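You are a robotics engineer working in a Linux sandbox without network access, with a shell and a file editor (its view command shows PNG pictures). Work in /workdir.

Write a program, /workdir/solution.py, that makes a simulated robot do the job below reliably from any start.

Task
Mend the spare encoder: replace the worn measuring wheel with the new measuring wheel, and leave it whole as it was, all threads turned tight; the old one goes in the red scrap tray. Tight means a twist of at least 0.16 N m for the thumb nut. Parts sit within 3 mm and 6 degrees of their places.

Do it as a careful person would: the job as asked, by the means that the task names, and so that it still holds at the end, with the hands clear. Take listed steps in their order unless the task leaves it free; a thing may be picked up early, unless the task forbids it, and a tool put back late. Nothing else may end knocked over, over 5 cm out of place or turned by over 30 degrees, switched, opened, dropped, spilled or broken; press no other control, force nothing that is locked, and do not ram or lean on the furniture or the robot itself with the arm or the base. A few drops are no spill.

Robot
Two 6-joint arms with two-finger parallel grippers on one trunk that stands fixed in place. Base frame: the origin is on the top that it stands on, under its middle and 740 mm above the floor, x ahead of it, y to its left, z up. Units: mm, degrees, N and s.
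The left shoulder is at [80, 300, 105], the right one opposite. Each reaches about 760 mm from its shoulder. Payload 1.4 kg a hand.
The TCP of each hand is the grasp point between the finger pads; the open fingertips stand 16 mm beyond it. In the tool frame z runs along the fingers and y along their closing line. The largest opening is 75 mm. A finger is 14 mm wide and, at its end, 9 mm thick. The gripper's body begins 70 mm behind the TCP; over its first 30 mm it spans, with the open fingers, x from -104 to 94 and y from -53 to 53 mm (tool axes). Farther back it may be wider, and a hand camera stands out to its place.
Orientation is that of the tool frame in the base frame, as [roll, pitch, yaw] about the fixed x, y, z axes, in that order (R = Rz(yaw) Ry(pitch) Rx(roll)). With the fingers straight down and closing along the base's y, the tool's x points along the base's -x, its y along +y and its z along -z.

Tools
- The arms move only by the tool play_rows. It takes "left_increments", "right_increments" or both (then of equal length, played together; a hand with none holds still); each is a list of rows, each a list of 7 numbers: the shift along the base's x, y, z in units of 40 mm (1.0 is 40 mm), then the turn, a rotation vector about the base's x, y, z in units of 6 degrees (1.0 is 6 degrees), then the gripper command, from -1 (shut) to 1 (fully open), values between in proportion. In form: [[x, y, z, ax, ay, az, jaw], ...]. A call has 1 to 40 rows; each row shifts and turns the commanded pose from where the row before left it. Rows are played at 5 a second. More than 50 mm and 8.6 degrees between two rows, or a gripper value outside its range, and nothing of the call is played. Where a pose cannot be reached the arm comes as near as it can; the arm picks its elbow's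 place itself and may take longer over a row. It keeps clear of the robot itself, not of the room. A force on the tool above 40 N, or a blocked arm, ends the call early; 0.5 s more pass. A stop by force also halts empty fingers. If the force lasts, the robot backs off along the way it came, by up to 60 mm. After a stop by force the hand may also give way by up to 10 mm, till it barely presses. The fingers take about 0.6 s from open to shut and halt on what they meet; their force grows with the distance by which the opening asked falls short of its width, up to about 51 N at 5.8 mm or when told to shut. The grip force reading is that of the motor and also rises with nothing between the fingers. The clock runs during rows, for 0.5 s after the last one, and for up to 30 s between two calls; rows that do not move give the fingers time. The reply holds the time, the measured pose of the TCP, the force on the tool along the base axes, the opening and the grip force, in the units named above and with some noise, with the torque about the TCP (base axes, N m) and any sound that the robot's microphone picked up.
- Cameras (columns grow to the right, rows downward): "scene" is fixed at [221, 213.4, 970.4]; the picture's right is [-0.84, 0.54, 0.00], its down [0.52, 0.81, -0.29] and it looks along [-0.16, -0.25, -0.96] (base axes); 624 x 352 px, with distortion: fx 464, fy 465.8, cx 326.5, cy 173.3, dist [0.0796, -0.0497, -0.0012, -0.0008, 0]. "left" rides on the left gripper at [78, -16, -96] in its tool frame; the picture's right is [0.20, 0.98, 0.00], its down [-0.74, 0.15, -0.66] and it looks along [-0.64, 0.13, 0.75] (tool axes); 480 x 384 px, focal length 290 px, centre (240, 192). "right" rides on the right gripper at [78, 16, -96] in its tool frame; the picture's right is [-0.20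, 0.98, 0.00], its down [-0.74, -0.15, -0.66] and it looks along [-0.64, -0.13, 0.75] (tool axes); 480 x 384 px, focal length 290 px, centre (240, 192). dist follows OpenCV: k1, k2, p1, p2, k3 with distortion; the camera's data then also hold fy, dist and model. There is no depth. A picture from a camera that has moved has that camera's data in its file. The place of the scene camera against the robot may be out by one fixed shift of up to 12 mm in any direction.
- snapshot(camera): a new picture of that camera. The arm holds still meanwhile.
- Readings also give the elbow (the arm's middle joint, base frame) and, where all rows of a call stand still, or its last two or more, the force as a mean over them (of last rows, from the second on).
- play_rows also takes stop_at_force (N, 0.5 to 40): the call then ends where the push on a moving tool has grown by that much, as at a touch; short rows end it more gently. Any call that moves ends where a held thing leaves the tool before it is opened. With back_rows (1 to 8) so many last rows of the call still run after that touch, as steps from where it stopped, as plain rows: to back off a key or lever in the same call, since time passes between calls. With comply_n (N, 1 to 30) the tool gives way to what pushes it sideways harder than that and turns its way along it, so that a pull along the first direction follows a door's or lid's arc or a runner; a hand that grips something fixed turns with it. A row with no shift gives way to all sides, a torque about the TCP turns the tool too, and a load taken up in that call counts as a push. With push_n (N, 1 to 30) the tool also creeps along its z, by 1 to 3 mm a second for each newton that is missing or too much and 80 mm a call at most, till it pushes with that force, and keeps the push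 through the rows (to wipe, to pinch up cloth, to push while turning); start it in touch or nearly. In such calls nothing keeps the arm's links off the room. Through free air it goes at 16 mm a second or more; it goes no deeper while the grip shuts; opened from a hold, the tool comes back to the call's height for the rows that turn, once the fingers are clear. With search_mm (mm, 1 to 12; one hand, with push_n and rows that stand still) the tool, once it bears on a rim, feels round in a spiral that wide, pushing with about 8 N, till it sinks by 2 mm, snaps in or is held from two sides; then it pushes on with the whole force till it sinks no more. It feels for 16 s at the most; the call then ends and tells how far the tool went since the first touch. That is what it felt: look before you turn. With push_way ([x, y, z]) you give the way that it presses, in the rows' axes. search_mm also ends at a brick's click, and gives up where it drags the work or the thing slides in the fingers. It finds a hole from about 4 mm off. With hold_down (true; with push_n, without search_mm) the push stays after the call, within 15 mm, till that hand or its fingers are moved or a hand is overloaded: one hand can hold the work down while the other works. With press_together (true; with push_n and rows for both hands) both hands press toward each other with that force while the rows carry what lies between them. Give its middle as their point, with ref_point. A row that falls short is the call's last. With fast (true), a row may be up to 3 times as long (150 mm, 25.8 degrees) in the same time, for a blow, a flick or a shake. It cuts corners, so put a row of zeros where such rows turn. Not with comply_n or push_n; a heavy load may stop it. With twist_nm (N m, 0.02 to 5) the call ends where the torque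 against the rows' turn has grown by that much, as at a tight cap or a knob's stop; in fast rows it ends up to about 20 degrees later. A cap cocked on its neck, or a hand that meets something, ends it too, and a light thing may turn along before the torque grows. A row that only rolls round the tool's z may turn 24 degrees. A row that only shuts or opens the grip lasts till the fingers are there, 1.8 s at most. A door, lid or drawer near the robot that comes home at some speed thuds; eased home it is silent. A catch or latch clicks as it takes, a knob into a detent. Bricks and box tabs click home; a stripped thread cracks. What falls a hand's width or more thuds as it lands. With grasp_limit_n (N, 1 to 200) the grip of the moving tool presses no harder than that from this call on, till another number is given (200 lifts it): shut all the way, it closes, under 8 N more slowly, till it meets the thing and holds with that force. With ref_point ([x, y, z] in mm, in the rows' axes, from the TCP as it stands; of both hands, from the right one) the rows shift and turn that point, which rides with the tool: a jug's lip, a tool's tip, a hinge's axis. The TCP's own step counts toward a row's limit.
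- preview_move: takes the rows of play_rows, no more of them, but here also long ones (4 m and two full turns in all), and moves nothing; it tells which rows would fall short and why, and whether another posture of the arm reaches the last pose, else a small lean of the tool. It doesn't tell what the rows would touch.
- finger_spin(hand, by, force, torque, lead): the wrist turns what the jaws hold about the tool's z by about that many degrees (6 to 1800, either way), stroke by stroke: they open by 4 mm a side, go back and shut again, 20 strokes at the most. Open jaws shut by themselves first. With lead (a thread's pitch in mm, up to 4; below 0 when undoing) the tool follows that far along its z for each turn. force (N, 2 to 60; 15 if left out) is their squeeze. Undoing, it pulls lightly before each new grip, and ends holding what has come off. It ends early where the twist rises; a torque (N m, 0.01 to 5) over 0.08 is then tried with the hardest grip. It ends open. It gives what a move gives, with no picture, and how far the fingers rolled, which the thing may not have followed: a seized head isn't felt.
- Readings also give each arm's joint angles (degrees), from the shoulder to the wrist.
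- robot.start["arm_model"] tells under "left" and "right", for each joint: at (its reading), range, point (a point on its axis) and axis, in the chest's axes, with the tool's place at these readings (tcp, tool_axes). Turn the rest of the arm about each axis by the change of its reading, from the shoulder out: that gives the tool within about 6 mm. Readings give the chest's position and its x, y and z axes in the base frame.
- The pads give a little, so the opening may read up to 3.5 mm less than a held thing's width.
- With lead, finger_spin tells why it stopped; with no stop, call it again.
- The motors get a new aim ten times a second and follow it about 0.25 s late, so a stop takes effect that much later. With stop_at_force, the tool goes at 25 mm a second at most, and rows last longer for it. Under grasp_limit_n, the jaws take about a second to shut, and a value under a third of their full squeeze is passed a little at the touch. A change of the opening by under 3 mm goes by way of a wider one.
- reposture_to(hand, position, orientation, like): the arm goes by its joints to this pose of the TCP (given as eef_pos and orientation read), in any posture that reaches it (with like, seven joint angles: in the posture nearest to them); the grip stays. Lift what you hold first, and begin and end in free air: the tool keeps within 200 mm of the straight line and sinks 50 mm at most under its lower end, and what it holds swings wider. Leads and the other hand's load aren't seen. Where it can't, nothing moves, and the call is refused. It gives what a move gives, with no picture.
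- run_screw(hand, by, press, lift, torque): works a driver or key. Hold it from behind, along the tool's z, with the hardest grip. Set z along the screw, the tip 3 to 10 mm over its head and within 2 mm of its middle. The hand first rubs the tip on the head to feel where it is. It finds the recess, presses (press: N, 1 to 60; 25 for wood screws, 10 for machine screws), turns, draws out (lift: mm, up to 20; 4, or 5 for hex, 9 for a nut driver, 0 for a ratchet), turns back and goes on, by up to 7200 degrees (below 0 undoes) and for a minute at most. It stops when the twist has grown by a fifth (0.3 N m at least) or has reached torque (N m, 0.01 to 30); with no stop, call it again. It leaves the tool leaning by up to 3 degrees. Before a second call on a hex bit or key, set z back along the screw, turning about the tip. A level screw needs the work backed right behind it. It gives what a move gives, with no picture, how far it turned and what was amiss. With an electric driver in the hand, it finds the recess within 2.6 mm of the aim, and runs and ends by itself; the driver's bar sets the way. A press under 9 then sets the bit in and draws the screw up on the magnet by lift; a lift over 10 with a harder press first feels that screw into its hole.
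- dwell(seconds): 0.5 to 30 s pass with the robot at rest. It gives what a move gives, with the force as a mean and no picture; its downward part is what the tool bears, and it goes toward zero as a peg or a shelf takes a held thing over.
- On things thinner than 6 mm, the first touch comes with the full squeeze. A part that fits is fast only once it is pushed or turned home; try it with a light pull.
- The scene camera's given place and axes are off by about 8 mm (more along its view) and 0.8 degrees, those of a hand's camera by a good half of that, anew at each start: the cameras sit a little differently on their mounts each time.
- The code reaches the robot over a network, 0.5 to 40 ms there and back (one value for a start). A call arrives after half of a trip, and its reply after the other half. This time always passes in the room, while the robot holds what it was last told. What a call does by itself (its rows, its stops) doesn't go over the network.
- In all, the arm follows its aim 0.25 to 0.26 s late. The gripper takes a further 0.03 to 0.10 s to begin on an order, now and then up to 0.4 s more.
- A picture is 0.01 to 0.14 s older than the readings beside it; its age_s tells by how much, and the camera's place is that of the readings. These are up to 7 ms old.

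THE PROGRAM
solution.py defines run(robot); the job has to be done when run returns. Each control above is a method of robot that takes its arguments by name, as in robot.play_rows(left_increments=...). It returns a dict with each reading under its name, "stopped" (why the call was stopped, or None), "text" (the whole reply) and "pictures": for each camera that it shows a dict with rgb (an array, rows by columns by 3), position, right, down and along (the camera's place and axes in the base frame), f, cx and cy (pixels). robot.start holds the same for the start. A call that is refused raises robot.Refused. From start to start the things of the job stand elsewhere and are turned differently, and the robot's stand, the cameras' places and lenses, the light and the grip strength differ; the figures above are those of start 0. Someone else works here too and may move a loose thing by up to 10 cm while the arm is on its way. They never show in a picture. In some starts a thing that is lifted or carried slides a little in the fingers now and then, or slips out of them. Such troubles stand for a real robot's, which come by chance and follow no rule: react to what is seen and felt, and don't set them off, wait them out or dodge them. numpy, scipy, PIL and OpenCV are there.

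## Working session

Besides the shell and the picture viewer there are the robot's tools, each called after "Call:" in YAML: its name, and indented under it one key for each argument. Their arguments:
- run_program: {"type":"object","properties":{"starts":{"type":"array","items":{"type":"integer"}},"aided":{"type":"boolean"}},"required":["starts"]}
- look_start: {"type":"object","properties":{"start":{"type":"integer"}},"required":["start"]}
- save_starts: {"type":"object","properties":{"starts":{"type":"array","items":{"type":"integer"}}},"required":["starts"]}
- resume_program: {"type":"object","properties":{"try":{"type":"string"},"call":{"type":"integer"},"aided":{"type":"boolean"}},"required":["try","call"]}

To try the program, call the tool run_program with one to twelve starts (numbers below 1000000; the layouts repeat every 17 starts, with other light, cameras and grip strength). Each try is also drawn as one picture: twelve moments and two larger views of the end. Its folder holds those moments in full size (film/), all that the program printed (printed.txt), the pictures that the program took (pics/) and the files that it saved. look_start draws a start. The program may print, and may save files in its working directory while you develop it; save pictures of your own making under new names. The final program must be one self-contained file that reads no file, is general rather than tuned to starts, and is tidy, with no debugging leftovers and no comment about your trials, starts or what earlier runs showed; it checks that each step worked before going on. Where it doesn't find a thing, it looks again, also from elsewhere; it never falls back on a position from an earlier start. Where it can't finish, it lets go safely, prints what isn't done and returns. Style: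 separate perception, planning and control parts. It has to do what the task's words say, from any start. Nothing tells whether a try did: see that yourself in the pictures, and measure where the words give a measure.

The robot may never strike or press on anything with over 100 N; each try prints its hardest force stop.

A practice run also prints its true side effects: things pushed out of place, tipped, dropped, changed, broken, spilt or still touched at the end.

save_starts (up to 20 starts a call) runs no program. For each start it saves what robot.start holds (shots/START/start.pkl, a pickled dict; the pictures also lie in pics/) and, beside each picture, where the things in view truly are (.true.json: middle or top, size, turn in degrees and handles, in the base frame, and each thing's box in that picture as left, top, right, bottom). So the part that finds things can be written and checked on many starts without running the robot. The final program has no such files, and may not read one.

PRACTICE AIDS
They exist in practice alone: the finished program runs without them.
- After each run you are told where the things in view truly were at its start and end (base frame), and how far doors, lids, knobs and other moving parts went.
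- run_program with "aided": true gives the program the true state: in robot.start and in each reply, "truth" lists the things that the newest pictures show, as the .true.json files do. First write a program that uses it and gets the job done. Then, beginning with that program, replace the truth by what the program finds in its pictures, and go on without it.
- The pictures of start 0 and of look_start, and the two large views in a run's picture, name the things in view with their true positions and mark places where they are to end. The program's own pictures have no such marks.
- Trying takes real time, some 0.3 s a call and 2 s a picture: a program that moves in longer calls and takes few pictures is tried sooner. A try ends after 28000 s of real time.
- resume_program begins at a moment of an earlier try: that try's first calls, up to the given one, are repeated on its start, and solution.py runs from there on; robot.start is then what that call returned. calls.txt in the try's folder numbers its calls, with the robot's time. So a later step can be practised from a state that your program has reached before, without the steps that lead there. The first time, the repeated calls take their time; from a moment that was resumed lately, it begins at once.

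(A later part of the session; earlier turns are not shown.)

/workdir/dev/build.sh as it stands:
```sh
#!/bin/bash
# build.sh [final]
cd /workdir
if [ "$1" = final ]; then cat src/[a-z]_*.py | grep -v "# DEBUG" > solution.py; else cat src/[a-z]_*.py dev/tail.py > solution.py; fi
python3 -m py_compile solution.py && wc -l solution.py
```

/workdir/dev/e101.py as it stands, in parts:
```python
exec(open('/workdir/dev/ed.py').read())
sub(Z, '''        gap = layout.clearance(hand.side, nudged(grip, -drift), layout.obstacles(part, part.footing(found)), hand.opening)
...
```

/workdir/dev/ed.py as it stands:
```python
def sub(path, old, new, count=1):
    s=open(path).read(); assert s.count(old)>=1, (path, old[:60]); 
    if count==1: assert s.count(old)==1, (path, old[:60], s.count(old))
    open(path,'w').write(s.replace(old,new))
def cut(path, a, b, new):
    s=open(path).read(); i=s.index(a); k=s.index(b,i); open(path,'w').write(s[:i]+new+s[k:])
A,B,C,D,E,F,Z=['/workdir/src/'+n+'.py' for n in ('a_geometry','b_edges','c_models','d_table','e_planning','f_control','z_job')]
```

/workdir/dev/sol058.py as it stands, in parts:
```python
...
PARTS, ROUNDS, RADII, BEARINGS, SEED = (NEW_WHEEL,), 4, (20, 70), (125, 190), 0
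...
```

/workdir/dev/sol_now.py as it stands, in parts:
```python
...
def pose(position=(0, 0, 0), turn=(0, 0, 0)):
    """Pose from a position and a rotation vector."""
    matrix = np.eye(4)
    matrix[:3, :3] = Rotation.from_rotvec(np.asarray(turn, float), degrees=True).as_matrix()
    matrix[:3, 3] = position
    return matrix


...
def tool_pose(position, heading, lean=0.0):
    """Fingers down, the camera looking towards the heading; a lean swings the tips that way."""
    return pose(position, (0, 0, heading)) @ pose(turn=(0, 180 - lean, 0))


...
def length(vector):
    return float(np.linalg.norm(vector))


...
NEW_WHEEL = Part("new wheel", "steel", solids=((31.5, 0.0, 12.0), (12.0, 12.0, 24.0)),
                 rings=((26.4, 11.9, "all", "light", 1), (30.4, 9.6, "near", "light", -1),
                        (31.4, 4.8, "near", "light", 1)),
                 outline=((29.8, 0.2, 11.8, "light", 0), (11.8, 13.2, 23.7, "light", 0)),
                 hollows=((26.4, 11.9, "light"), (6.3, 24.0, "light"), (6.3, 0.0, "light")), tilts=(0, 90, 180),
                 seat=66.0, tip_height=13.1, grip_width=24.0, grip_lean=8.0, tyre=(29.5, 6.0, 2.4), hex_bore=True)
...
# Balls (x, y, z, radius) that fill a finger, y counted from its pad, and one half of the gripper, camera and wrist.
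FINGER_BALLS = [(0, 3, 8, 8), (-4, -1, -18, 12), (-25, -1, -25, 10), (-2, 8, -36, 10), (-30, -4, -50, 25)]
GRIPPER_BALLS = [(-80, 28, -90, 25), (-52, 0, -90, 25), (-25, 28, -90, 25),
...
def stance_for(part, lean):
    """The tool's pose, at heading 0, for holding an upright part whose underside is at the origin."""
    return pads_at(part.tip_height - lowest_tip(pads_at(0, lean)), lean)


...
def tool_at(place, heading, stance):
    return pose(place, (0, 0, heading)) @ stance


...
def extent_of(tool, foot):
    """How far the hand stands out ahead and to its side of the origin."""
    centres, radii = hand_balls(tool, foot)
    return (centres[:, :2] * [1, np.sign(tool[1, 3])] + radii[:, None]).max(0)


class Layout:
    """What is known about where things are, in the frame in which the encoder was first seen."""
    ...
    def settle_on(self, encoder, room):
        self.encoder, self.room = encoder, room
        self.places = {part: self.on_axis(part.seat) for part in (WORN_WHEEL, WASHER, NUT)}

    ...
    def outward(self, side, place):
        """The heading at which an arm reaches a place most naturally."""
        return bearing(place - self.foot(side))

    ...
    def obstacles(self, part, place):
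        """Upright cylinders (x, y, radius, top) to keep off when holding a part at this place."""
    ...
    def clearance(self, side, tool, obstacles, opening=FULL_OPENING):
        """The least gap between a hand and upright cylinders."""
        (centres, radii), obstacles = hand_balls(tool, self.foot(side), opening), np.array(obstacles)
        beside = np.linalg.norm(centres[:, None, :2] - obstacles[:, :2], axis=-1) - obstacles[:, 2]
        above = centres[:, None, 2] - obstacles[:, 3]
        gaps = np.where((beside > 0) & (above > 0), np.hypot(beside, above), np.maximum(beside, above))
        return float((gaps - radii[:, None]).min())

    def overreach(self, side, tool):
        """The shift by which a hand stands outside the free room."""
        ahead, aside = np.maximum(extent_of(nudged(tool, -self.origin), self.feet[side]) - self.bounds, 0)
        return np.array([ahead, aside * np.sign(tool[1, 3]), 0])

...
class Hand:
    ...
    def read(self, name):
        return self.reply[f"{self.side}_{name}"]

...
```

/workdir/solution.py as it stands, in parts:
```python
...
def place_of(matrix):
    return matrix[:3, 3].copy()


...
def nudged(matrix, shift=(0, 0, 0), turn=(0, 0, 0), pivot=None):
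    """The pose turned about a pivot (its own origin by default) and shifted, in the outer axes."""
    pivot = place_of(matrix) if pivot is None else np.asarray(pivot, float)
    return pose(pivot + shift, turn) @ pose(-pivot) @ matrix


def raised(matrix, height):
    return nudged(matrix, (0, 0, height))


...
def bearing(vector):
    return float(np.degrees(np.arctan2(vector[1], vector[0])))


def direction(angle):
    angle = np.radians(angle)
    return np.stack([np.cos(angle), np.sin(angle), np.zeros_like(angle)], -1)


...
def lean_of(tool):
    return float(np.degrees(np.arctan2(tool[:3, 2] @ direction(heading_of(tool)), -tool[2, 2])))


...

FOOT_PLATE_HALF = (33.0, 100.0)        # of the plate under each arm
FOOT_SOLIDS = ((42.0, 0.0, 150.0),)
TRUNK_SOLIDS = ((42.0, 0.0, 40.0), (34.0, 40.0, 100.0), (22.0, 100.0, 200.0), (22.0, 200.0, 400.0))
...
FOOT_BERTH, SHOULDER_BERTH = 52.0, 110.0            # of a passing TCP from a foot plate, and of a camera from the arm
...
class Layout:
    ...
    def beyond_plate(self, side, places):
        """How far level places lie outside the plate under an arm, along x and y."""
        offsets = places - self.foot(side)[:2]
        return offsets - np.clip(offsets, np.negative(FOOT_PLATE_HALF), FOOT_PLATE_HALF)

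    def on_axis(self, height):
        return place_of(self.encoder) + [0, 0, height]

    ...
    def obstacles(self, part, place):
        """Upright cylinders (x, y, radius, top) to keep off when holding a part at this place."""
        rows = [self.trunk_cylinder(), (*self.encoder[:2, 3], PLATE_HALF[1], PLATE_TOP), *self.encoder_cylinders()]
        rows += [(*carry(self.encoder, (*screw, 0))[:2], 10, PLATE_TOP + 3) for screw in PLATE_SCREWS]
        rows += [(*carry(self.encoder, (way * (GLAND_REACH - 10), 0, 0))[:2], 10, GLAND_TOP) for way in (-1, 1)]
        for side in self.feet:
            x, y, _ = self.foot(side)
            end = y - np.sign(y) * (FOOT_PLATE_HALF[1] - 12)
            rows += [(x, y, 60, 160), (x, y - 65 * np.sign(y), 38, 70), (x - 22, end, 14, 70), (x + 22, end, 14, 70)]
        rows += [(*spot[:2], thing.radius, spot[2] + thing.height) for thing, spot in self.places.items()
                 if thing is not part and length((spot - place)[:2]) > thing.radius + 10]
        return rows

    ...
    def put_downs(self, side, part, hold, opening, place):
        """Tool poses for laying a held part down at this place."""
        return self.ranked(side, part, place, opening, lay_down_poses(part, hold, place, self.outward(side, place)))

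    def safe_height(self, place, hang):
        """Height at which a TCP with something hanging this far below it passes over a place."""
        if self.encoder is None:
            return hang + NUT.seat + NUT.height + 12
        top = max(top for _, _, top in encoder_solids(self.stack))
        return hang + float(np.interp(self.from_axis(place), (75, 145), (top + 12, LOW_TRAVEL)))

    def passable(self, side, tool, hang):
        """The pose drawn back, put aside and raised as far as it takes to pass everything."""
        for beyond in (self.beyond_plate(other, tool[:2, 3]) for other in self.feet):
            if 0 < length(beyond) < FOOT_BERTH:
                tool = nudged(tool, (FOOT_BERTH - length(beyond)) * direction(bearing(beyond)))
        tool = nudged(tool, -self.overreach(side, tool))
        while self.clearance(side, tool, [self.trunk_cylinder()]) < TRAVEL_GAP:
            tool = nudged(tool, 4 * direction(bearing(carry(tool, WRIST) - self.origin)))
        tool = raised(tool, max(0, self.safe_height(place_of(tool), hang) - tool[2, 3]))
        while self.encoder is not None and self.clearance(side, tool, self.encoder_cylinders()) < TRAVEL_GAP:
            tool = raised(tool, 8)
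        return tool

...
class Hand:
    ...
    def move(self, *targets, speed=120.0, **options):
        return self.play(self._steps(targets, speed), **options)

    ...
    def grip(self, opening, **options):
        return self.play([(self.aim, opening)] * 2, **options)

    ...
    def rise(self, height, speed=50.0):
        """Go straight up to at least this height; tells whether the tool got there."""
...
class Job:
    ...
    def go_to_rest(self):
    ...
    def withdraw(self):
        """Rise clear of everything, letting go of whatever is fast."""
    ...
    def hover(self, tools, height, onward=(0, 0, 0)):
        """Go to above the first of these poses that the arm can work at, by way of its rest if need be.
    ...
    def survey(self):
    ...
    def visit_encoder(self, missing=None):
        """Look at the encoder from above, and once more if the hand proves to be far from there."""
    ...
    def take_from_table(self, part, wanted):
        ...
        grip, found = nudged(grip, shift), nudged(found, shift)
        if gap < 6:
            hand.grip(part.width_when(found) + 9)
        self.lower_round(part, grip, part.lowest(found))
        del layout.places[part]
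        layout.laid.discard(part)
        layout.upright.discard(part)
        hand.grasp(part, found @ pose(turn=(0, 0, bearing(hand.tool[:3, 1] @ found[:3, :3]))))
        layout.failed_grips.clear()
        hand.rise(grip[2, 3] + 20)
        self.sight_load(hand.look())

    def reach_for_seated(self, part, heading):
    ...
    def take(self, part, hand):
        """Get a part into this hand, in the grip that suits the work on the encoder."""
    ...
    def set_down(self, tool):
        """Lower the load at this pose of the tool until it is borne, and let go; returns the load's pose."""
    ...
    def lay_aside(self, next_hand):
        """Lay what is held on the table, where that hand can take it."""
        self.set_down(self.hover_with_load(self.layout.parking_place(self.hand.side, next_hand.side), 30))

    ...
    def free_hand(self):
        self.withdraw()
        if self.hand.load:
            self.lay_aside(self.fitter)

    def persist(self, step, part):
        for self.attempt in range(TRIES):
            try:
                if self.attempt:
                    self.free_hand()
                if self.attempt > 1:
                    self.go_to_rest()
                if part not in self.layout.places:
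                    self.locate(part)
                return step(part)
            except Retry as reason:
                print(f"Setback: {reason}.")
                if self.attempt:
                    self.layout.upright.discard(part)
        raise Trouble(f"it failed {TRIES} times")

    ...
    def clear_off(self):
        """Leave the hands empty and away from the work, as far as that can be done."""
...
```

```bash
cd /workdir; cat > dev/e102.py <<'E'
exec(open('/workdir/dev/ed.py').read())
sub(E, "(-25, -1, -25, 10), (-2, 8, -36, 10), (-30, -4, -50, 25)]", "(2, 7, -24, 7), (2, 14, -42, 8),\n                (-25, -1, -25, 10), (-30, -4, -50, 25)]")
E
python3 dev/e102.py; dev/build.sh final; cp solution.py dev/sol_now.py; cat > dev/t103.py <<'E'
import sys, pickle; sys.path.insert(0, 'dev')
from sol_now import *
np.set_printoptions(precision=1, suppress=True, linewidth=170)
feet = {'left': np.array([60., 300, 0]), 'right': np.array([60., -300, 0])}
lay = Layout(feet, extent_of(tool_pose((305, 296, 127), 0), feet['left']))
lay.settle_on(pose((130, 30, 0)), None); lay.places = {}
print('       ', ''.join(f'{t:6d}' for t in range(-105, 106, 10)))
for place in [(32, 167), (122, 191), (45, 153), (25, 147), (14, 150), (101, 147), (165, 234)]:
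    place = np.array([*place, 0.]); nat = lay.outward('left', place); obs = lay.obstacles(NEW_WHEEL, place)
    print(place[:2], 'd', round(length(place - feet['left'])))
    for lean, o in ((8, obs), (8, [r for r in obs if r[2] != 14]), (-10, obs), (-30, obs)):
        row = ''
        for turn in range(-105, 106, 10):
            tool = tool_at(place, nat + turn, stance_for(NEW_WHEEL, lean))
            row += f'{lay.clearance("left", tool, o, 40):5.0f}' + ('*' if lay.overreach('left', tool).any() else ' ')
        print(f'   {lean:4d}', row)
E
python3 dev/t103.py; for r in 066_start431 066_start448 066_start397 066_start441 066_start433; do echo $r; grep -A14 -m1 "^## table new wheel" runs/$r/trace.txt | grep "##" | head -4;  grep "held new" runs/$r/trace.txt | head -2; done
```

```text
2045 solution.py
          -105   -95   -85   -75   -65   -55   -45   -35   -25   -15    -5     5    15    25    35    45    55    65    75    85    95   105
[ 32. 167.] d 136
      8    -6    -6    -7    -7    -7    -7    -1   -13   -27   -36   -39   -39   -36   -27   -13    -4    -6    -7    -7    -7    -6    -6 
      8    -4    -6    -7    -6    -4     1     2   -13   -27   -36   -39   -39   -36   -27   -13    -4    -6    -7    -6    -3    -3    -6 
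    -10    -6    -6    -6    -3     3     6    10    -5   -20   -33   -42   -43   -36   -24   -10     6     4    -1    -4    -6    -6   -11 
    -30    -9    -2     0     2     4     7    11     2   -25   -53   -81   -87   -59   -30    -5   -13   -27   -22    -2    -3    -9   -13 
[122. 191.] d 125
      8   -11   -10    -8    -5    -3    -7    -7   -21   -36   -46   -49   -49   -46   -36   -21    -5    11     5     1    -3    -7    -7 
      8    -7    -5    -3     0    -3    -5    -5   -21   -36   -46   -49   -49   -46   -36   -21    -5    11     5     1    -3    -5    -5 
    -10   -21   -15    -8    -6    -6    -6    -2    -7   -13   -16   -15   -15   -16   -13    -7     0    10    17    13     9     4    -0 
    -30   -20   -10   -16   -25   -37   -33   -15   -28   -22   -10    -6     8    23    25    25    25    21    17    13     9     6     3 
[ 45. 153.] d 148
      8     2     4     2     2     2     3     4    -4   -16   -25   -27   -27   -25   -16    -4     8     4     2     2     2     3     3 
      8     6     4     2     2     4     6     4    -4   -16   -25   -27   -27   -25   -16    -4     8     4     2     2     4     7     3 
    -10     0     3     3     5     8    -7   -22   -36   -48   -54   -50   -38   -24    -8     8    21    16    11     7     4     3    -2 
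    -30    -3     1     8    15    16    12   -10   -33   -59   -87   -84   -56   -28   -14   -13   -19   -19   -11     5     9     3    -1 
[ 25. 147.] d 157
      8    11    14    11     9     7     3    -1    -4    -8   -16   -18   -18   -16    -9    -7    -4    -1     2     6     9    13    12 
      8    17    15    14    10     7     3    -1    -4    -8   -16   -18   -18   -16    -9    -7    -4    -1     2     6     9    13    12 
    -10    10    10    12    16    21    15     0   -15   -31   -46   -59   -65   -58   -44   -29   -14     2    16    17    13    10     8 
    -30     8    14    21    23    25    28    21    -1   -22   -48   -73   -84   -65   -39   -14   -12   -12   -24   -19    -1    12     8 
[ 14. 150.] d 157
      8    14    12    10     9    11    12     8     4    -8   -16   -18   -18   -16    -8    -7    -5    -3    -0     3     6    10    11 
      8    18    16    15    16    15    12     8     4    -8   -16   -18   -18   -16    -8    -7    -5    -3    -0     3     6    10    13 
    -10    10    11    14    19    24    29    20     5   -11   -27   -42   -55   -63   -58   -45   -31   -15    -1    14    12    10     8 
    -30    11    18    22    24    26    30    33    18    -3   -26   -52   -77   -84   -61   -35   -14    -3   -16   -23   -13     7     7 
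[101. 147.] d 158
      8    13    15    12    11    11    14    18     5    -7   -14   -16   -16   -14    -7     5    20    15    12    11    11    14    14 
      8    14    17    19    17    16    17    19     5    -7   -14   -16   -16   -14    -7     5    20    23    19    17    16    17    19 
    -10     9    -3   -14   -22   -25   -22   -14    -4    -4    -8     2    -1    -9    -1    14    30    28    24    19    14    12    11 
    -30     9    -0   -24   -48   -70   -78   -80   -55   -26   -30   -15   -19   -26   -14    -3    13    29    27    25    23    17    11 
[165. 234.] d 124
      8     9    11    13    16    20    10    -6   -22   -37   -48   -50   -50   -48   -37   -22    -6    10    20    16    13    11     9 
      8     9    11    13    16    20    10    -6   -22   -37   -48   -50   -50   -48   -37   -22    -6    10    20    16    13    11     9 
    -10     4     7    12    18    19     8    -1    -9   -15   -17   -17   -17   -17   -15    -9    -1     8    19    26    23    16     7 
    -30    -8    -0     1    -0    13    24    23    23    24    25    27    27    25    24    23    23    24    25    27    28*   23*   15*
066_start431
## table new wheel [111.2 198.1  -5.7] 0 -23 1.0 42
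## hover left [115.  194.9  24.9] heading 18 lean -30 rank 3
## modelled gap new wheel 16.8
## table new wheel [110.7 197.   -5.1] 0 -153 0.94 32
## held new wheel 0.86 30 [-11.6   0.1  28.3] [28.9 -0.2]
## held new wheel 0.94 67 [ 4.5 -0.1 28.4] [-8.   0.3]
066_start448
## table new wheel [126.  192.9  -5.7] 0 28 1.0 43
## hover left [129.9 189.8  24.9] heading 22 lean -30 rank 1
## modelled gap new wheel 16.9
## table new wheel [127.4 193.   -5.6] 0 -171 0.76 25
## held new wheel 0.81 29 [-10.1   0.1  29.2] [28.2 -0.1]
## held new wheel 0.89 62 [ 1.8  0.  29.7] [-7.8 -0.1]
066_start397
## table new wheel [126.3 224.   -5.5] 0 26 1.0 41
## hover left [130.2 220.9  25.2] heading 21 lean -30 rank 1
## modelled gap new wheel 17.1
## table new wheel [126.9 223.4  -5.1] 0 -179 0.87 27
## held new wheel 0.82 27 [-14.3   0.3  30.1] [29.6  0.4]
## held new wheel 0.9 65 [ 3.2  0.  29.2] [-7.6  0.2]
066_start441
## table new wheel [ 26.7 159.9  -1.1] 0 -103 0.96 74
## hover left [ 27.8 158.6  29.1] heading 45 lean -10 rank 2
## modelled gap new wheel 23.1
## table new wheel [ 27.  159.3  -1.4] 0 -158 0.83 58
## held new wheel 0.91 62 [-3.7  0.  29.7] [10.4 -0. ]
## held new wheel 0.97 68 [ 3.5  0.  29.7] [-7.9 -0.1]
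066_start433
## table new wheel [ 20.5 175.1  -0.2] 0 174 0.86 72
## hover left [ 21.8 174.5  30. ] heading -102 lean 8 rank 0
## modelled gap new wheel 12.5
## table new wheel [ 20.  175.4  -0.6] 0 -29 0.89 70
## held new wheel 0.81 58 [ 3.5 -0.  29.1] [-7.3  0.2]
## held new wheel 0.96 69 [ 3.5 -0.  29.1] [-7.3  0.1]
```

```bash
cd /workdir; cat > dev/e103.py <<'E'
exec(open('/workdir/dev/ed.py').read())
sub(E, '''        for beyond in (self.beyond_plate(other, tool[:2, 3]) for other in self.feet):
            if 0 < length(beyond) < FOOT_BERTH:
                tool = nudged(tool, (FOOT_BERTH - length(beyond)) * direction(bearing(beyond)))
        tool = nudged(tool, -self.overreach(side, tool))
''', '''        tool = nudged(tool, self.berth(place_of(tool)))
        tool = nudged(tool, -self.overreach(side, tool))
''')
sub(E, '''        tool = raised(tool, max(0, self.safe_height(place_of(tool), hang) - tool[2, 3]))
''', '''        over_foot = (FOOT_TOP + 6 + hang) * (length(self.berth(place_of(tool))) > 8)
        tool = raised(tool, max(tool[2, 3], over_foot, self.safe_height(place_of(tool), hang)) - tool[2, 3])
''')
sub(E, '''    def on_axis(self, height):''', '''    def berth(self, place):
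        """The shift that takes a place beside an arm's plate well clear of it."""
        beyond = min((self.beyond_plate(side, place[:2]) for side in self.feet), key=length)
        return max(0, FOOT_BERTH - length(beyond)) * direction(bearing(beyond)) * beyond.any()

    def on_axis(self, height):''')
sub(E, '''            rows += [(x, y, 60, 160), (x, y - 65 * np.sign(y), 38, 70), (x - 22, end, 14, 70), (x + 22, end, 14, 70)]
''', '''            rows += [(x, y, 60, 160), (x, y - 65 * np.sign(y), 38, FOOT_TOP),
                     (x - 22, end, 14, FOOT_TOP), (x + 22, end, 14, FOOT_TOP)]
''')
sub(C, '''FOOT_PLATE_HALF = (33.0, 100.0)        # of the plate under each arm
''', '''FOOT_PLATE_HALF, FOOT_TOP = (33.0, 100.0), 70.0     # the plate under each arm, and how high it counts as solid
''')
sub(Z, '''        layout.failed_grips.clear()
        hand.rise(grip[2, 3] + 20)
''', '''        layout.failed_grips.clear()
        hand.move(nudged(hand.aim, 0.7 * layout.berth(place_of(grip)) + [0, 0, 12]), speed=40)
        hand.rise(grip[2, 3] + 20)
''')
sub(Z, '''                    self.free_hand()
                if self.attempt > 1:
                    self.go_to_rest()
''', '''                    self.free_hand()
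                    self.go_to_rest()
''')
E
python3 dev/e103.py; dev/build.sh; cat dev/nookdrop.py; cat > dev/nearfoot.py <<'E'

# practice only: the new wheel is pushed up to the left foot by the robot itself, then has to be fetched from there
def _job(robot):
    import random
    job = Job(robot); job.survey(); lay = job.layout; part = NEW_WHEEL
    random.seed(int(robot.start['pictures']['scene']['rgb'].sum()) + SEED)
    def truth():
        t = [x for x in robot.snapshot(camera='scene').get('truth') or [] if x['name'].startswith('new')]
        return ([int(v) for v in t[0]['centre']], t[0]['tilt']) if t else None
    def grab(part): job.take(part, job.fitter)
    job.visit_encoder()
    job.persist(grab, part)
    plain = globals()['upright_grips']
    for k in range(ROUNDS):
        try:
            job.lay_aside(job.fitter)
            globals()['upright_grips'] = lambda *a: ((0, t) for c, t in plain(*a) if lean_of(t) < -35)
            job.take_from_table(part, job.fitter); globals()['upright_grips'] = plain
            hand = job.hand
            for extra in range(0, 60, 6):
                y = random.uniform(*YS); where = np.array([126. + extra, y, 0]) + lay.origin
                tools = lay.put_downs('left', part, hand.hold, 40, where)
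                tools = [t for t in tools if lean_of(t) < -33]
                tool = job.hover(tools[:12], 12)
                if tool is not None: break
            job.set_down(tool)
            # a shove with the shut fingers takes it the rest of the way
            job.withdraw(); job.go_to_rest()
        except Retry as r:
            globals()['upright_grips'] = plain; print('Placing failed', r); job.free_hand(); job.go_to_rest(); lay.upright.discard(part)
        lay.places.pop(part, None); lay.failed_grips.clear()
        t0, n0, t = job.hand.reply['t'], len(robot.log), truth(); print('Placed', t)
        try:
            job.persist(grab, part); print('Recovered attempts', job.attempt + 1, 'time', round(job.hand.reply['t'] - t0), 'calls', len(robot.log) - n0)
        except Trouble as r:
            job.free_hand(); job.go_to_rest(); print('LOST', truth()); return
    job.clear_off()
E
echo "ROUNDS, YS, SEED = 3, (215, 320), 0" >> solution.py; cat dev/nearfoot.py >> solution.py; python3 -m py_compile solution.py
```

```text
2112 solution.py

# practice only: drops near the bare spindle, then recovery
def _job(robot):
    import random
    job = Job(robot); job.survey(); lay = job.layout
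    random.seed(int(robot.start['pictures']['scene']['rgb'].sum()) + SEED)
    def truth(part):
        key = {'thumb nut': 'thumb', 'washer': 'clamp', 'worn wheel': 'worn', 'new wheel': 'new'}[part.name]
        t = [x for x in robot.snapshot(camera='scene').get('truth') or [] if x['name'].startswith(key)]
        return ([int(v) for v in t[0]['centre']], t[0]['tilt']) if t else None
    def grab(part):
        job.take_off(part); job.take(part, job.fitter)
    for step, part in ((job.take_off, NUT), (job.take_off, WASHER), (job.scrap, WORN_WHEEL)): job.persist(step, part)
    for part in PARTS:
        try:
            job.persist(grab, part)
            for k in range(ROUNDS):
                hand = job.hand
                for _ in range(30):
                    where = lay.on_axis(0) + random.uniform(*RADII) * direction(random.uniform(*BEARINGS))
                    tool = tool_at(where + [0, 0, STUD_TOP + 12 + hand.droop], lay.outward(hand.side, where) + random.uniform(-40, 10), stance_with(hand.hold))
                    if lay.clearance(hand.side, tool, [lay.trunk_cylinder()]) > 8 and job.route(tool): break
                try: job.go(tool)
                except Retry as r: print('Natural', r)
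                hand.load = None; hand.grip(opening_for(hand.opening)); robot.dwell(seconds=3)
                job.withdraw(); job.go_to_rest(); lay.upright.discard(part)
                t0, n0, t = hand.reply['t'], len(robot.log), truth(part); print('Dropped', part.name, where - lay.origin, '->', t)
                if t and t[0][2] < -50: return
                job.persist(grab, part); print('Recovered', part.name, 'attempts', job.attempt + 1, 'time', round(job.hand.reply['t'] - t0), 'calls', len(robot.log) - n0)
            job.lay_aside(job.fitter); job.persist(job.fit, part) if part is not NUT else 0
        except Trouble as r:
            job.free_hand(); job.go_to_rest(); print('LOST', part.name, truth(part)); return
    job.clear_off()
```

Call:
run_program:
  starts: [432,449,415,381,398,364,431,434]
  aided: true

```text
start 432: the program ran to its end; ended at 357 s after 1094 calls; force stops 0; side effects: none; picture: runs/069_start432/film.png
truly, at the start (base frame, mm): new measuring wheel middle [32.0, 167.0, 12.0], turned -81.0 degrees; clamp washer middle [130.0, 30.0, 95.0], turned -90.0 degrees; thumb nut middle [130.0, 30.0, 111.0], turned -90.0 degrees; worn measuring wheel middle [130.0, 30.0, 78.0], turned -90.0 degrees; red scrap tray top [203.0, -133.0, 4.0], turned -91.0 degrees; scrap tray middle [203.0, -133.0, 14.0], turned -91.0 degrees
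truly, at the end (base frame, mm): new measuring wheel middle [198.0, 146.0, 12.0], turned 42.0 degrees; clamp washer middle [130.0, 30.0, 95.0], turned -90.0 degrees; thumb nut middle [130.0, 30.0, 111.0], turned -90.0 degrees; worn measuring wheel middle [130.0, 30.0, 78.0], turned -90.0 degrees; red scrap tray top [203.0, -133.0, 4.0], turned -91.0 degrees; scrap tray middle [203.0, -133.0, 14.0], turned -91.0 degrees
Setback: the left arm did not get through (out of reach).
Placing failed the new wheel is not where it was
Placed ([199, 146, 12], 0)
Recovered attempts 1 time 30 calls 29
Placing failed the new wheel is not where it was
Placed ([199, 146, 12], 0)
Recovered attempts 1 time 32 calls 29
Placing failed the new wheel is not where it was
Placed ([199, 147, 12], 0)
Recovered attempts 1 time 34 calls 29

start 449: the program ran to its end; ended at 246 s after 281 calls; force stops 0; side effects: none; picture: runs/069_start449/film.png
truly, at the start (base frame, mm): new measuring wheel middle [32.0, 167.0, 12.0], turned -81.0 degrees; thumb nut middle [130.0, 30.0, 111.0], turned -90.0 degrees; worn measuring wheel middle [130.0, 30.0, 78.0], turned -90.0 degrees; red scrap tray top [203.0, -133.0, 4.0], turned -91.0 degrees; scrap tray middle [203.0, -133.0, 14.0], turned -91.0 degrees
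truly, at the end (base frame, mm): new measuring wheel middle [199.0, 146.0, 12.0], turned 43.0 degrees; thumb nut middle [130.0, 30.0, 111.0], turned -90.0 degrees; worn measuring wheel middle [130.0, 30.0, 78.0], turned -90.0 degrees; red scrap tray top [203.0, -133.0, 4.0], turned -91.0 degrees; scrap tray middle [203.0, -133.0, 14.0], turned -91.0 degrees
Placing failed the new wheel is not where it was
Placed ([200, 145, 12], 0)
Recovered attempts 1 time 30 calls 29
Placing failed the new wheel is not where it was
Placed ([198, 145, 12], 0)
Recovered attempts 1 time 31 calls 29
Placing failed the new wheel is not where it was
Placed ([201, 143, 12], 0)
Recovered attempts 1 time 33 calls 31

start 415: the program ran to its end; ended at 340 s after 635 calls; force stops 0; side effects: none; picture: runs/069_start415/film.png
truly, at the start (base frame, mm): new measuring wheel middle [32.0, 167.0, 12.0], turned -81.0 degrees; clamp washer middle [130.0, 30.0, 95.0], turned -90.0 degrees; thumb nut middle [130.0, 30.0, 111.0], turned -90.0 degrees; worn measuring wheel middle [130.0, 30.0, 78.0], turned -90.0 degrees; red scrap tray top [203.0, -133.0, 4.0], turned -91.0 degrees; scrap tray middle [203.0, -133.0, 14.0], turned -91.0 degrees
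truly, at the end (base frame, mm): new measuring wheel middle [200.0, 145.0, 12.0], turned 44.0 degrees; clamp washer middle [130.0, 30.0, 95.0], turned -90.0 degrees; thumb nut middle [130.0, 30.0, 111.0], turned -90.0 degrees; worn measuring wheel middle [130.0, 30.0, 78.0], turned -90.0 degrees; red scrap tray top [203.0, -133.0, 4.0], turned -91.0 degrees; scrap tray middle [203.0, -133.0, 14.0], turned -91.0 degrees
Placing failed the fingers missed the new wheel
Placed ([201, 145, 12], 0)
Setback: the fingers missed the new wheel.
Recovered attempts 2 time 52 calls 52
Placing failed the fingers missed the new wheel
Placed ([201, 144, 12], 0)
Setback: the fingers missed the new wheel.
Recovered attempts 2 time 53 calls 54
Placing failed the new wheel is not where it was
Placed ([200, 146, 12], 0)
Recovered attempts 1 time 29 calls 29

start 381: the program ran to its end; ended at 240 s after 282 calls; force stops 0; side effects: none; picture: runs/069_start381/film.png
truly, at the start (base frame, mm): new measuring wheel middle [32.0, 167.0, 12.0], turned -81.0 degrees; thumb nut middle [130.0, 30.0, 111.0], turned -90.0 degrees; worn measuring wheel middle [130.0, 30.0, 78.0], turned -90.0 degrees; red scrap tray top [203.0, -133.0, 4.0], turned -91.0 degrees; scrap tray middle [203.0, -133.0, 14.0], turned -91.0 degrees
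truly, at the end (base frame, mm): new measuring wheel middle [198.0, 147.0, 12.0], turned 44.0 degrees; thumb nut middle [130.0, 30.0, 111.0], turned -90.0 degrees; worn measuring wheel middle [130.0, 30.0, 78.0], turned -90.0 degrees; red scrap tray top [203.0, -133.0, 4.0], turned -91.0 degrees; scrap tray middle [203.0, -133.0, 14.0], turned -91.0 degrees
Placing failed the new wheel is not where it was
Placed ([198, 146, 12], 0)
Recovered attempts 1 time 30 calls 30
Placing failed the new wheel is not where it was
Placed ([198, 145, 12], 0)
Recovered attempts 1 time 30 calls 29
Placing failed the new wheel is not where it was
Placed ([197, 147, 12], 0)
Recovered attempts 1 time 31 calls 30

start 398: the program ran to its end; ended at 323 s after 818 calls; force stops 0; side effects: none; picture: runs/069_start398/film.png
truly, at the start (base frame, mm): new measuring wheel middle [32.0, 167.0, 12.0], turned -81.0 degrees; clamp washer middle [130.0, 30.0, 95.0], turned -90.0 degrees; thumb nut middle [130.0, 30.0, 111.0], turned -90.0 degrees; worn measuring wheel middle [130.0, 30.0, 78.0], turned -90.0 degrees; red scrap tray top [203.0, -133.0, 4.0], turned -91.0 degrees; scrap tray middle [203.0, -133.0, 14.0], turned -91.0 degrees
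truly, at the end (base frame, mm): new measuring wheel middle [197.0, 146.0, 12.0], turned 42.0 degrees; clamp washer middle [130.0, 30.0, 95.0], turned -90.0 degrees; thumb nut middle [130.0, 30.0, 111.0], turned -90.0 degrees; worn measuring wheel middle [130.0, 30.0, 78.0], turned -90.0 degrees; red scrap tray top [203.0, -133.0, 4.0], turned -91.0 degrees; scrap tray middle [203.0, -133.0, 14.0], turned -91.0 degrees
Placing failed the new wheel is not where it was
Placed ([200, 145, 12], 0)
Recovered attempts 1 time 31 calls 32
Placing failed the new wheel is not where it was
Placed ([197, 147, 12], 0)
Recovered attempts 1 time 30 calls 30
Placing failed the new wheel is not where it was
Placed ([196, 147, 12], 0)
Recovered attempts 1 time 30 calls 29

start 364: the program crashed; ended at 955 s after 2433 calls; force stops 0; side effects: none; picture: runs/069_start364/film.png
truly, at the start (base frame, mm): new measuring wheel middle [32.0, 167.0, 12.0], turned -81.0 degrees; clamp washer middle [130.0, 30.0, 95.0], turned -90.0 degrees; thumb nut middle [130.0, 30.0, 111.0], turned -90.0 degrees; worn measuring wheel middle [130.0, 30.0, 78.0], turned -90.0 degrees; red scrap tray top [203.0, -133.0, 4.0], turned -91.0 degrees; scrap tray middle [203.0, -133.0, 14.0], turned -91.0 degrees
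truly, at the end (base frame, mm): new measuring wheel middle [92.0, 251.0, 12.0], turned -18.0 degrees; clamp washer middle [130.0, 30.0, 95.0], turned -90.0 degrees; thumb nut middle [130.0, 30.0, 111.0], turned -90.0 degrees; worn measuring wheel middle [130.0, 30.0, 78.0], turned -90.0 degrees; red scrap tray top [203.0, -133.0, 4.0], turned -91.0 degrees; scrap tray middle [203.0, -133.0, 14.0], turned -91.0 degrees
Setback: the new wheel slipped out of the fingers.
Setback: what looks like the new wheel lies out of reach.
Setback: what looks like the new wheel lies out of reach.
Setback: what looks like the new wheel lies out of reach.
Setback: what looks like the new wheel lies out of reach.
Setback: what looks like the new wheel lies out of reach.
Setback: what looks like the new wheel lies out of reach.
Setback: what looks like the new wheel lies out of reach.
Setback: what looks like the new wheel lies out of reach.
Setback: what looks like the new wheel lies out of reach.
Setback: what looks like the new wheel lies out of reach.
Setback: the fingers missed the new wheel.
Traceback (most recent call last):
  File "solution.py", line 2110, in run
    try: _job(rec)
         ~~~~^^^^^
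  File "solution.py", line 2125, in _job
    job.persist(grab, part)
    ~~~~~~~~~~~^^^^^^^^^^^^
  File "solution.py", line 2045, in persist
    raise Trouble(f"it failed {TRIES} times")
<run_path>.Trouble: it failed 12 times

start 431: the program crashed; ended at 94 s after 101 calls; force stops 0; side effects: wheel new is still touched; picture: runs/069_start431/film.png
truly, at the start (base frame, mm): new measuring wheel middle [122.0, 191.0, 12.0], turned -83.0 degrees; clamp washer middle [130.0, 30.0, 95.0], turned -90.0 degrees; thumb nut middle [130.0, 30.0, 111.0], turned -90.0 degrees; worn measuring wheel middle [130.0, 30.0, 78.0], turned -90.0 degrees; red scrap tray top [222.0, -146.0, 4.0], turned -88.0 degrees; scrap tray middle [222.0, -146.0, 14.0], turned -88.0 degrees
truly, at the end (base frame, mm): new measuring wheel middle [195.0, 146.0, 32.0], turned -27.0 degrees; clamp washer middle [130.0, 30.0, 95.0], turned -90.0 degrees; thumb nut middle [130.0, 30.0, 111.0], turned -90.0 degrees; worn measuring wheel middle [130.0, 30.0, 78.0], turned -90.0 degrees; red scrap tray top [222.0, -146.0, 4.0], turned -88.0 degrees; scrap tray middle [222.0, -146.0, 14.0], turned -88.0 degrees
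Traceback (most recent call last):
  File "solution.py", line 2110, in run
    try: _job(rec)
         ~~~~^^^^^
  File "solution.py", line 2139, in _job
    job.set_down(tool)
    ~~~~~~~~~~~~^^^^^^
  File "solution.py", line 1861, in set_down
    hand.lower(tool, tool[2, 3] + 20, step=15)
                     ~~~~^^^^^^
TypeError: 'NoneType' object is not subscriptable

start 434: the program ran to its end; ended at 388 s after 574 calls; force stops 0; side effects: none; picture: runs/069_start434/film.png
truly, at the start (base frame, mm): new measuring wheel middle [191.0, 211.0, 12.0], turned -37.0 degrees; clamp washer middle [130.0, 30.0, 95.0], turned -90.0 degrees; thumb nut middle [130.0, 30.0, 111.0], turned -90.0 degrees; worn measuring wheel middle [130.0, 30.0, 78.0], turned -90.0 degrees; red scrap tray top [222.0, -174.0, 4.0], turned -104.0 degrees; scrap tray middle [222.0, -174.0, 14.0], turned -104.0 degrees
truly, at the end (base frame, mm): new measuring wheel middle [237.0, 114.0, 12.0], turned 43.0 degrees; clamp washer middle [130.0, 30.0, 95.0], turned -90.0 degrees; thumb nut middle [130.0, 30.0, 111.0], turned -90.0 degrees; worn measuring wheel middle [130.0, 30.0, 78.0], turned -90.0 degrees; red scrap tray top [222.0, -174.0, 4.0], turned -104.0 degrees; scrap tray middle [222.0, -174.0, 14.0], turned -104.0 degrees
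Placing failed the new wheel slipped out of the fingers
Placed ([191, 238, 12], 0)
Setback: the new wheel slipped out of the fingers.
Recovered attempts 2 time 80 calls 60
Placing failed the left arm did not get through (out of reach)
Placed ([242, 110, 12], 0)
Recovered attempts 1 time 31 calls 29
Placed ([116, 221, 12], 0)
Setback: the new wheel had first to be drawn out of a corner.
Setback: the new wheel slipped out of the fingers.
Recovered attempts 3 time 117 calls 269
```

```bash
cd /workdir; for r in 069_start364; do grep -v "preview<" runs/$r/trace.txt | grep -A36 -m1 "hover left" | cut -c1-260; done; for r in 432 449 415 381 398; do echo == $r; grep "^##\|Setback" runs/069_start$r/trace.txt | grep -A16 -m1 "hover left" | cut -c1-130; done
```

```text
## hover left [ 36.3 167.8  30.5] heading -44 lean -30 rank 1
24 travel<travel<hover<reach_for_loose<take_from_ta t27.6 l d[-110.7  133.2  -77.8   30.6  -30.8  -70.8] p[11.4, 144.6, 87.1] o[175.6, -27.9, 32.6] F[-1.8, -4.8, 0.3] Mz-0.03 w40.0 g0.0 
25 look<sight_on_table<take_from_table<take<grab<pe left new m [32, 167, 12] y-81 t0; clamp [130, 30, 95] y-90 t0; thumb [130, 30, 111] y-90 t0; worn  [130, 30, 78] y-90 t0
## table new wheel [ 35.7 169.2  -5.8] 0 -36 1.0 40
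## hover left [ 30.3 165.3  24. ] heading -36 lean -42 rank 0
34 travel<travel<hover<take_from_table<take<grab<pe t29.7 l d[ -6.   -2.5 -16.5   6.   -9.8   6.3] p[10.1, 143.4, 75.3] o[174.9, -40.4, 37.5] F[-3.8, -5.1, -0.2] Mz-0.03 w40.0 g0.1 the left forearm leant on something, up to 8 N
## modelled gap new wheel 17.5
35 _steer<lower<take_from_table<take<grab<persist t30.4 l d[ -1.7   1.7 -12.   -0.3   0.4   1.1] p[8.0, 145.2, 65.8] o[174.5, -39.2, 38.6] F[-0.3, 0.9, 1.1] Mz-0.04 w40.0 g0.2 
36 _steer<lower<take_from_table<take<grab<persist t31.2 l d[ -0.3   0.4 -12.    0.4  -0.1   0.5] p[7.0, 147.3, 53.6] o[175.0, -39.3, 38.6] F[2.0, 1.4, 1.5] Mz-0.07 w40.0 g0.0 
37 _steer<lower<take_from_table<take<grab<persist t31.9 l d[ 0.4 -1.  -4.6  0.1 -0.3  0.3] p[7.5, 146.7, 48.7] o[175.2, -40.0, 38.8] F[-0.2, 1.1, 1.1] Mz-0.08 w40.0 g0.1 
38 look<sight_on_table<take_from_table<take<grab<pe left new m [32, 167, 12] y-81 t0; clamp [130, 30, 95] y-90 t0; thumb [130, 30, 111] y-90 t0; worn  [130, 30, 78] y-90 t0
## table new wheel [ 36.9 170.3  -9.3] 1 8 1.0 32
39 _steer<lower<lower_round<take_from_table<take<gr t32.7 l d[ 0.8  0.1 -6.  -0.3  0.   0.1] p[7.1, 145.8, 43.2] o[174.7, -39.5, 39.4] F[-1.1, -0.8, 1.2] Mz-0.03 w40.0 g0.0 
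40 _steer<lower<lower_round<take_from_table<take<gr t33.5 l d[ 1.1  0.7 -6.   0.2 -0.1 -0.1] p[8.0, 147.7, 36.4] o[174.9, -40.0, 39.2] F[0.8, 1.4, 3.1] Mz-0.03 w40.0 g0.1 
41 _steer<lower<lower_round<take_from_table<take<gr t34.2 l d[ 0.5 -0.6 -6.  -0.1  0.1 -0.1] p[8.0, 145.9, 31.5] o[174.8, -39.7, 39.5] F[0.0, 1.1, 1.7] Mz-0.01 w40.0 g0.1 
42 _steer<lower<lower_round<take_from_table<take<gr t34.9 l d[ 0.5  0.6 -2.8  0.   0.  -0.2] p[8.9, 147.5, 29.9] o[174.8, -39.8, 39.5] F[-1.7, -1.7, 2.8] Mz-0.03 w40.0 g0.3 
43 _steer<lower<lower_round<take_from_table<take<gr t35.6 l d[-0.2 -0.5 -2.  -0.   0.1 -0.2] p[9.0, 147.4, 29.9] o[174.9, -39.8, 39.5] F[-0.4, 0.2, 3.9] Mz0.03 w40.0 g0.3 
44 _steer<lower<lower_round<take_from_table<take<gr t36.4 l d[ 0.  0. -2.  0.  0.  0.] p[9.0, 147.4, 29.9] o[174.9, -39.8, 39.5] F[-1.5, -0.1, 5.6] Mz0.0 w40.0 g0.2 
45 _steer<lower<lower_round<take_from_table<take<gr t37.1 l d[ 0.  0. -2.  0.  0.  0.] p[8.9, 147.5, 29.8] o[174.9, -39.8, 39.5] F[-1.8, -0.3, 7.2] Mz0.08 w40.0 g0.1 
## miss [-0.2 -0.7 -1.1 -0.1  0.1 -0.4] 7.1
46 relax<ease_off<lower_round<take_from_table<take< t37.8 l d[0.  0.  8.1 0.  0.  0. ] p[8.9, 147.4, 30.0] o[174.9, -39.8, 39.5] F[-1.6, -1.1, 1.8] Mz-0.02 w40.0 g0.2 
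47 ease_off<lower_round<take_from_table<take<grab<p t38.5 l d[0.  0.  1.5 0.  0.  0. ] p[9.0, 147.4, 30.0] o[174.9, -39.8, 39.5] F[-1.3, -0.7, 0.6] Mz-0.02 w40.0 g0.8 
48 ease_off<lower_round<take_from_table<take<grab<p t39.3 l d[0.  0.  1.5 0.  0.  0. ] p[9.1, 147.3, 30.0] o[174.9, -39.8, 39.4] F[-0.8, 0.9, -0.3] Mz-0.01 w40.0 g0.1 
49 ease_off<lower_round<take_from_table<take<grab<p t40.0 l d[0.  0.  1.5 0.  0.  0. ] p[9.0, 147.3, 30.1] o[174.9, -39.8, 39.4] F[-1.4, -0.3, -1.4] Mz0.02 w40.0 g0.2 
50 ease_off<lower_round<take_from_table<take<grab<p t40.7 l d[0.  0.  1.5 0.  0.  0. ] p[9.4, 147.4, 30.4] o[174.9, -39.9, 39.4] F[0.2, 3.0, -1.7] Mz0.1 w40.0 g0.0 
51 ease_off<lower_round<take_from_table<take<grab<p t41.5 l d[0.  0.  1.5 0.  0.  0. ] p[9.5, 147.8, 31.3] o[175.0, -40.0, 39.4] F[-2.1, 0.0, -2.5] Mz0.03 w40.0 g0.1 
52 grip<grasp<take_from_table<take<grab<persist t42.6 l d[0. 0. 0. 0. 0. 0.] p[9.9, 147.2, 32.5] o[175.0, -40.1, 39.1] F[-2.2, -0.1, -0.6] Mz0.04 w23.6 g52.2 
53 take_from_table<take<grab<persist t43.6 l d[-2.2 -8.  12.   0.  -0.   0. ] p[9.1, 144.2, 38.4] o[174.9, -40.3, 38.9] F[-0.3, -1.2, 1.3] Mz0.0 w0.0 g40.5 stopped in row 2 (left hand): the held thing left the tool; the commanded pose is now the measured one
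## Setback: the new wheel slipped out of the fingers.
54 grip<withdraw<free_hand<persist t44.7 l d[0. 0. 0. 0. 0. 0.] p[9.6, 144.8, 38.4] o[175.0, -40.4, 38.8] F[-1.8, -1.5, -0.2] Mz-0.01 w15.9 g0.1 
55 rise<withdraw<free_hand<persist t46.2 l d[ 0.   0.  39.6  0.   0.   0. ] p[10.9, 146.5, 73.8] o[175.1, -40.9, 38.6] F[0.7, 0.3, -2.8] Mz-0.02 w15.9 g0.0 
70 go_to_rest<persist t49.2 l d[ 0.3 -9.7  9.1 -0.3 -0.1 -5.1] p[9.6, 137.4, 81.9] o[175.2, -40.6, 34.4] F[-1.1, -0.9, -2.7] Mz0.12 w15.9 g0.0 the left forearm leant on something, up to 6 N
79 travel<travel<go_to_rest<persist t57.9 l d[290.2 146.9  41.1 -23.8  37.6 146.1] p[300.6, 281.6, 126.0] o[178.6, 4.3, 178.8] F[-2.8, 0.0, -1.7] Mz-0.06 w15.9 g0.1 
81 travel<travel<go<visit_encoder<locate<persist t61.5 l d[-176.3 -266.9   39.8   -3.2  -11.4  -60.6] p[123.5, 17.0, 165.8] o[179.4, 16.7, 119.1] F[0.9, 3.9, -2.6] Mz-0.06 w15.9 g0.2 
82 look<sight_encoder<visit_encoder<locate<persist left new m [92, 251, 12] y-18 t0; clamp [130, 30, 95] y-90 t0; thumb [130, 30, 111] y-90 t0; worn  [130, 30, 78] y-90 t0
## fix [22.6 19.2 -7.7  3.4  2.8  0.2] 0.96 79
## spindle new wheel [ 0.2 -0.2 -0.2 -0.  -0.5 -0. ] 0.49 40
== 432
## hover left [ 42.5 164.3  29.9] heading -45 lean 8 rank 2
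## table new wheel [ 35.  163.1   0.5] 0 72 0.89 78
## hover left [ 30.4 160.9  31.1] heading -48 lean -30 rank 0
## modelled gap new wheel 15.1
## table new wheel [ 28.1 165.   -3.2] 1 -20 0.85 33
## miss [-1.3 -0.6  1.5 -0.   0.1 -0.1] 0.0
## held new wheel 0.91 31 [-11.4   0.   27.2] [28.7  0. ]
## bore in hand 15.5 11.4
## hover left [214.4 149.8  39.6] heading 0 lean -10 rank 19
## Setback: the left arm did not get through (out of reach).
## hover left [219.6 146.9  29.2] heading 30 lean -30 rank 3
## set down [214.8 148.   -9.4] 0
## hover left [213.8 149.   29.9] heading 0 lean 8 rank 0
## table new wheel [217.5 144.   -1.8] 1 -55 0.92 81
## hover left [216.2 144.8  28.4] heading 18 lean 8 rank 0
## modelled gap new wheel 31.7
## table new wheel [217.7 143.3  -2.6] 1 -54 0.9 74
== 449
## hover left [ 51.2 155.7  29.9] heading -45 lean 8 rank 2
## table new wheel [ 44.  154.   -1.2] 1 97 0.92 81
## hover left [ 42.4 153.2  29.2] heading -51 lean -10 rank 0
## modelled gap new wheel 11.4
## table new wheel [ 39.4 154.9  -2.4] 1 43 1.0 77
## miss [-0.8  0.3 -0.2  0.1  0.2 -0.3] 0.0
## held new wheel 0.96 65 [-4.2  0.  29.6] [10.1  0.1]
## bore in hand 6.5 4.4
## hover left [226.7 137.2  29.8] heading 0 lean -10 rank 0
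## set down [226.2 137.   -7.9] 0
## hover left [225.3 138.   29.9] heading 0 lean 8 rank 0
## table new wheel [226.1 138.9  -4.2] 1 -60 0.98 84
## hover left [225.  140.1  26.3] heading 0 lean 8 rank 0
## modelled gap new wheel 33.3
## table new wheel [226.5 138.4  -4. ] 1 -67 0.95 79
## miss [-0.   0.8 -0.2  0.   0.1 -0.1] 0.0
## held new wheel 0.97 71 [ 2.5  0.1 30.2] [-8.4 -0.4]
== 415
## hover left [ 19.7 170.2  29.9] heading -45 lean 8 rank 2
## table new wheel [ 12.7 166.8   0.5] 0 151 0.9 78
## hover left [  8.2 164.7  31.2] heading -49 lean -30 rank 0
## modelled gap new wheel 13.0
## table new wheel [  5.8 169.3  -3.5] 1 -16 1.0 40
## miss [ 0.6 -0.2  0.8 -0.1  0.1 -0.2] 0.0
## held new wheel 0.97 33 [-10.2   0.   28.2] [28.8 -0. ]
## bore in hand 15.7 9.3
## hover left [195.3 152.8  40.4] heading 0 lean -10 rank 20
## set down [195.5 151.9  -5.4] 20
## hover left [195.5 151.9 118.2] heading 0 lean 0 rank 0
## spot new wheel [190. 160.   0.] 0.93
## hover left [190.  160.  118.2] heading -45 lean 0 rank 0
## spot new wheel [191.2 157.2   0. ] 0.94
## lying new wheel [(77, 2, -53), (36, 9, 132), (26, 173, 172), (23, 164, 172), (21, 160, 145), (19, 160, 134), (18, 159, 163)] [1
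## lying new wheel [(150, 1, -74), (110, 1, -82), (81, 3, -101), (56, 7, -42), (39, 167, 146), (39, 166, 176), (38, 163, 113)] [19
## hover left [190.7 157.1  29.1] heading 0 lean 8 rank 0
== 381
## hover left [ 42.4 160.   29.9] heading -45 lean 8 rank 2
## table new wheel [ 35.  157.   -0.9] 0 86 0.88 77
## hover left [ 33.5 156.2  29.4] heading -50 lean -10 rank 1
## modelled gap new wheel 9.3
## table new wheel [ 31.2 157.8  -2. ] 1 11 0.96 74
## miss [-0.9  0.7  0.2 -0.2  0.2  0.1] 0.0
## held new wheel 0.96 67 [-6.   0.3 29.2] [11.5 -0.3]
## bore in hand -3.0 3.4
## hover left [215.9 141.9  29.8] heading 0 lean -12 rank 0
## set down [216.2 140.8  -8.1] 0
## hover left [215.3 141.8  29.9] heading 0 lean 8 rank 0
## table new wheel [216.2 142.1  -3.8] 1 -49 1.0 86
## hover left [215.1 143.2  26.7] heading 1 lean 8 rank 0
## modelled gap new wheel 32.7
## table new wheel [216.2 141.2  -3.8] 1 -45 0.93 75
## miss [-0.5 -0.6  0.8 -0.1 -0.1  0.1] 0.0
## held new wheel 0.84 61 [ 2.2  0.2 29.4] [-8.3 -0.4]
== 398
## hover left [ 27.5 144.4  29.7] heading -58 lean -42 rank 0
## table new wheel [ 15.  156.5  -4.5] 0 111 1.0 32
## hover left [  8.3 155.6  25.2] heading -62 lean -42 rank 0
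## modelled gap new wheel 17.8
## table new wheel [ 12.2 156.5  -5.9] 1 -14 1.0 30
## miss [-0.7  0.1 -2.5  0.4  0.2 -0.2] 7.7
## held new wheel 1.0 35 [-17.5   0.2  33.6] [39.1 -0.3]
## bore in hand -0.7 18.4
## hover left [201.  141.8  53.3] heading 0 lean -10 rank 38
## set down [207.7 132.4  -8.9] 35
## hover left [207.7 132.4 118.2] heading 0 lean 0 rank 0
## spot new wheel [207.  138.4   0. ] 0.86
## hover left [207.  138.4 118.2] heading -45 lean 0 rank 0
## spot new wheel [208.8 136.8   0. ] 0.89
## lying new wheel [(90, 2, -54), (38, 9, 142), (24, 167, 146), (22, 162, 140), (21, 161, 151), (15, 158, 119), (15, 163, 13)] [20
## lying new wheel [(171, 2, -74), (119, 1, -83), (68, 7, -83), (43, 163, 109), (41, 162, 112), (38, 162, 87), (38, 162, 103)] [20
## hover left [208.  136.1  28.9] heading 0 lean 8 rank 0
```

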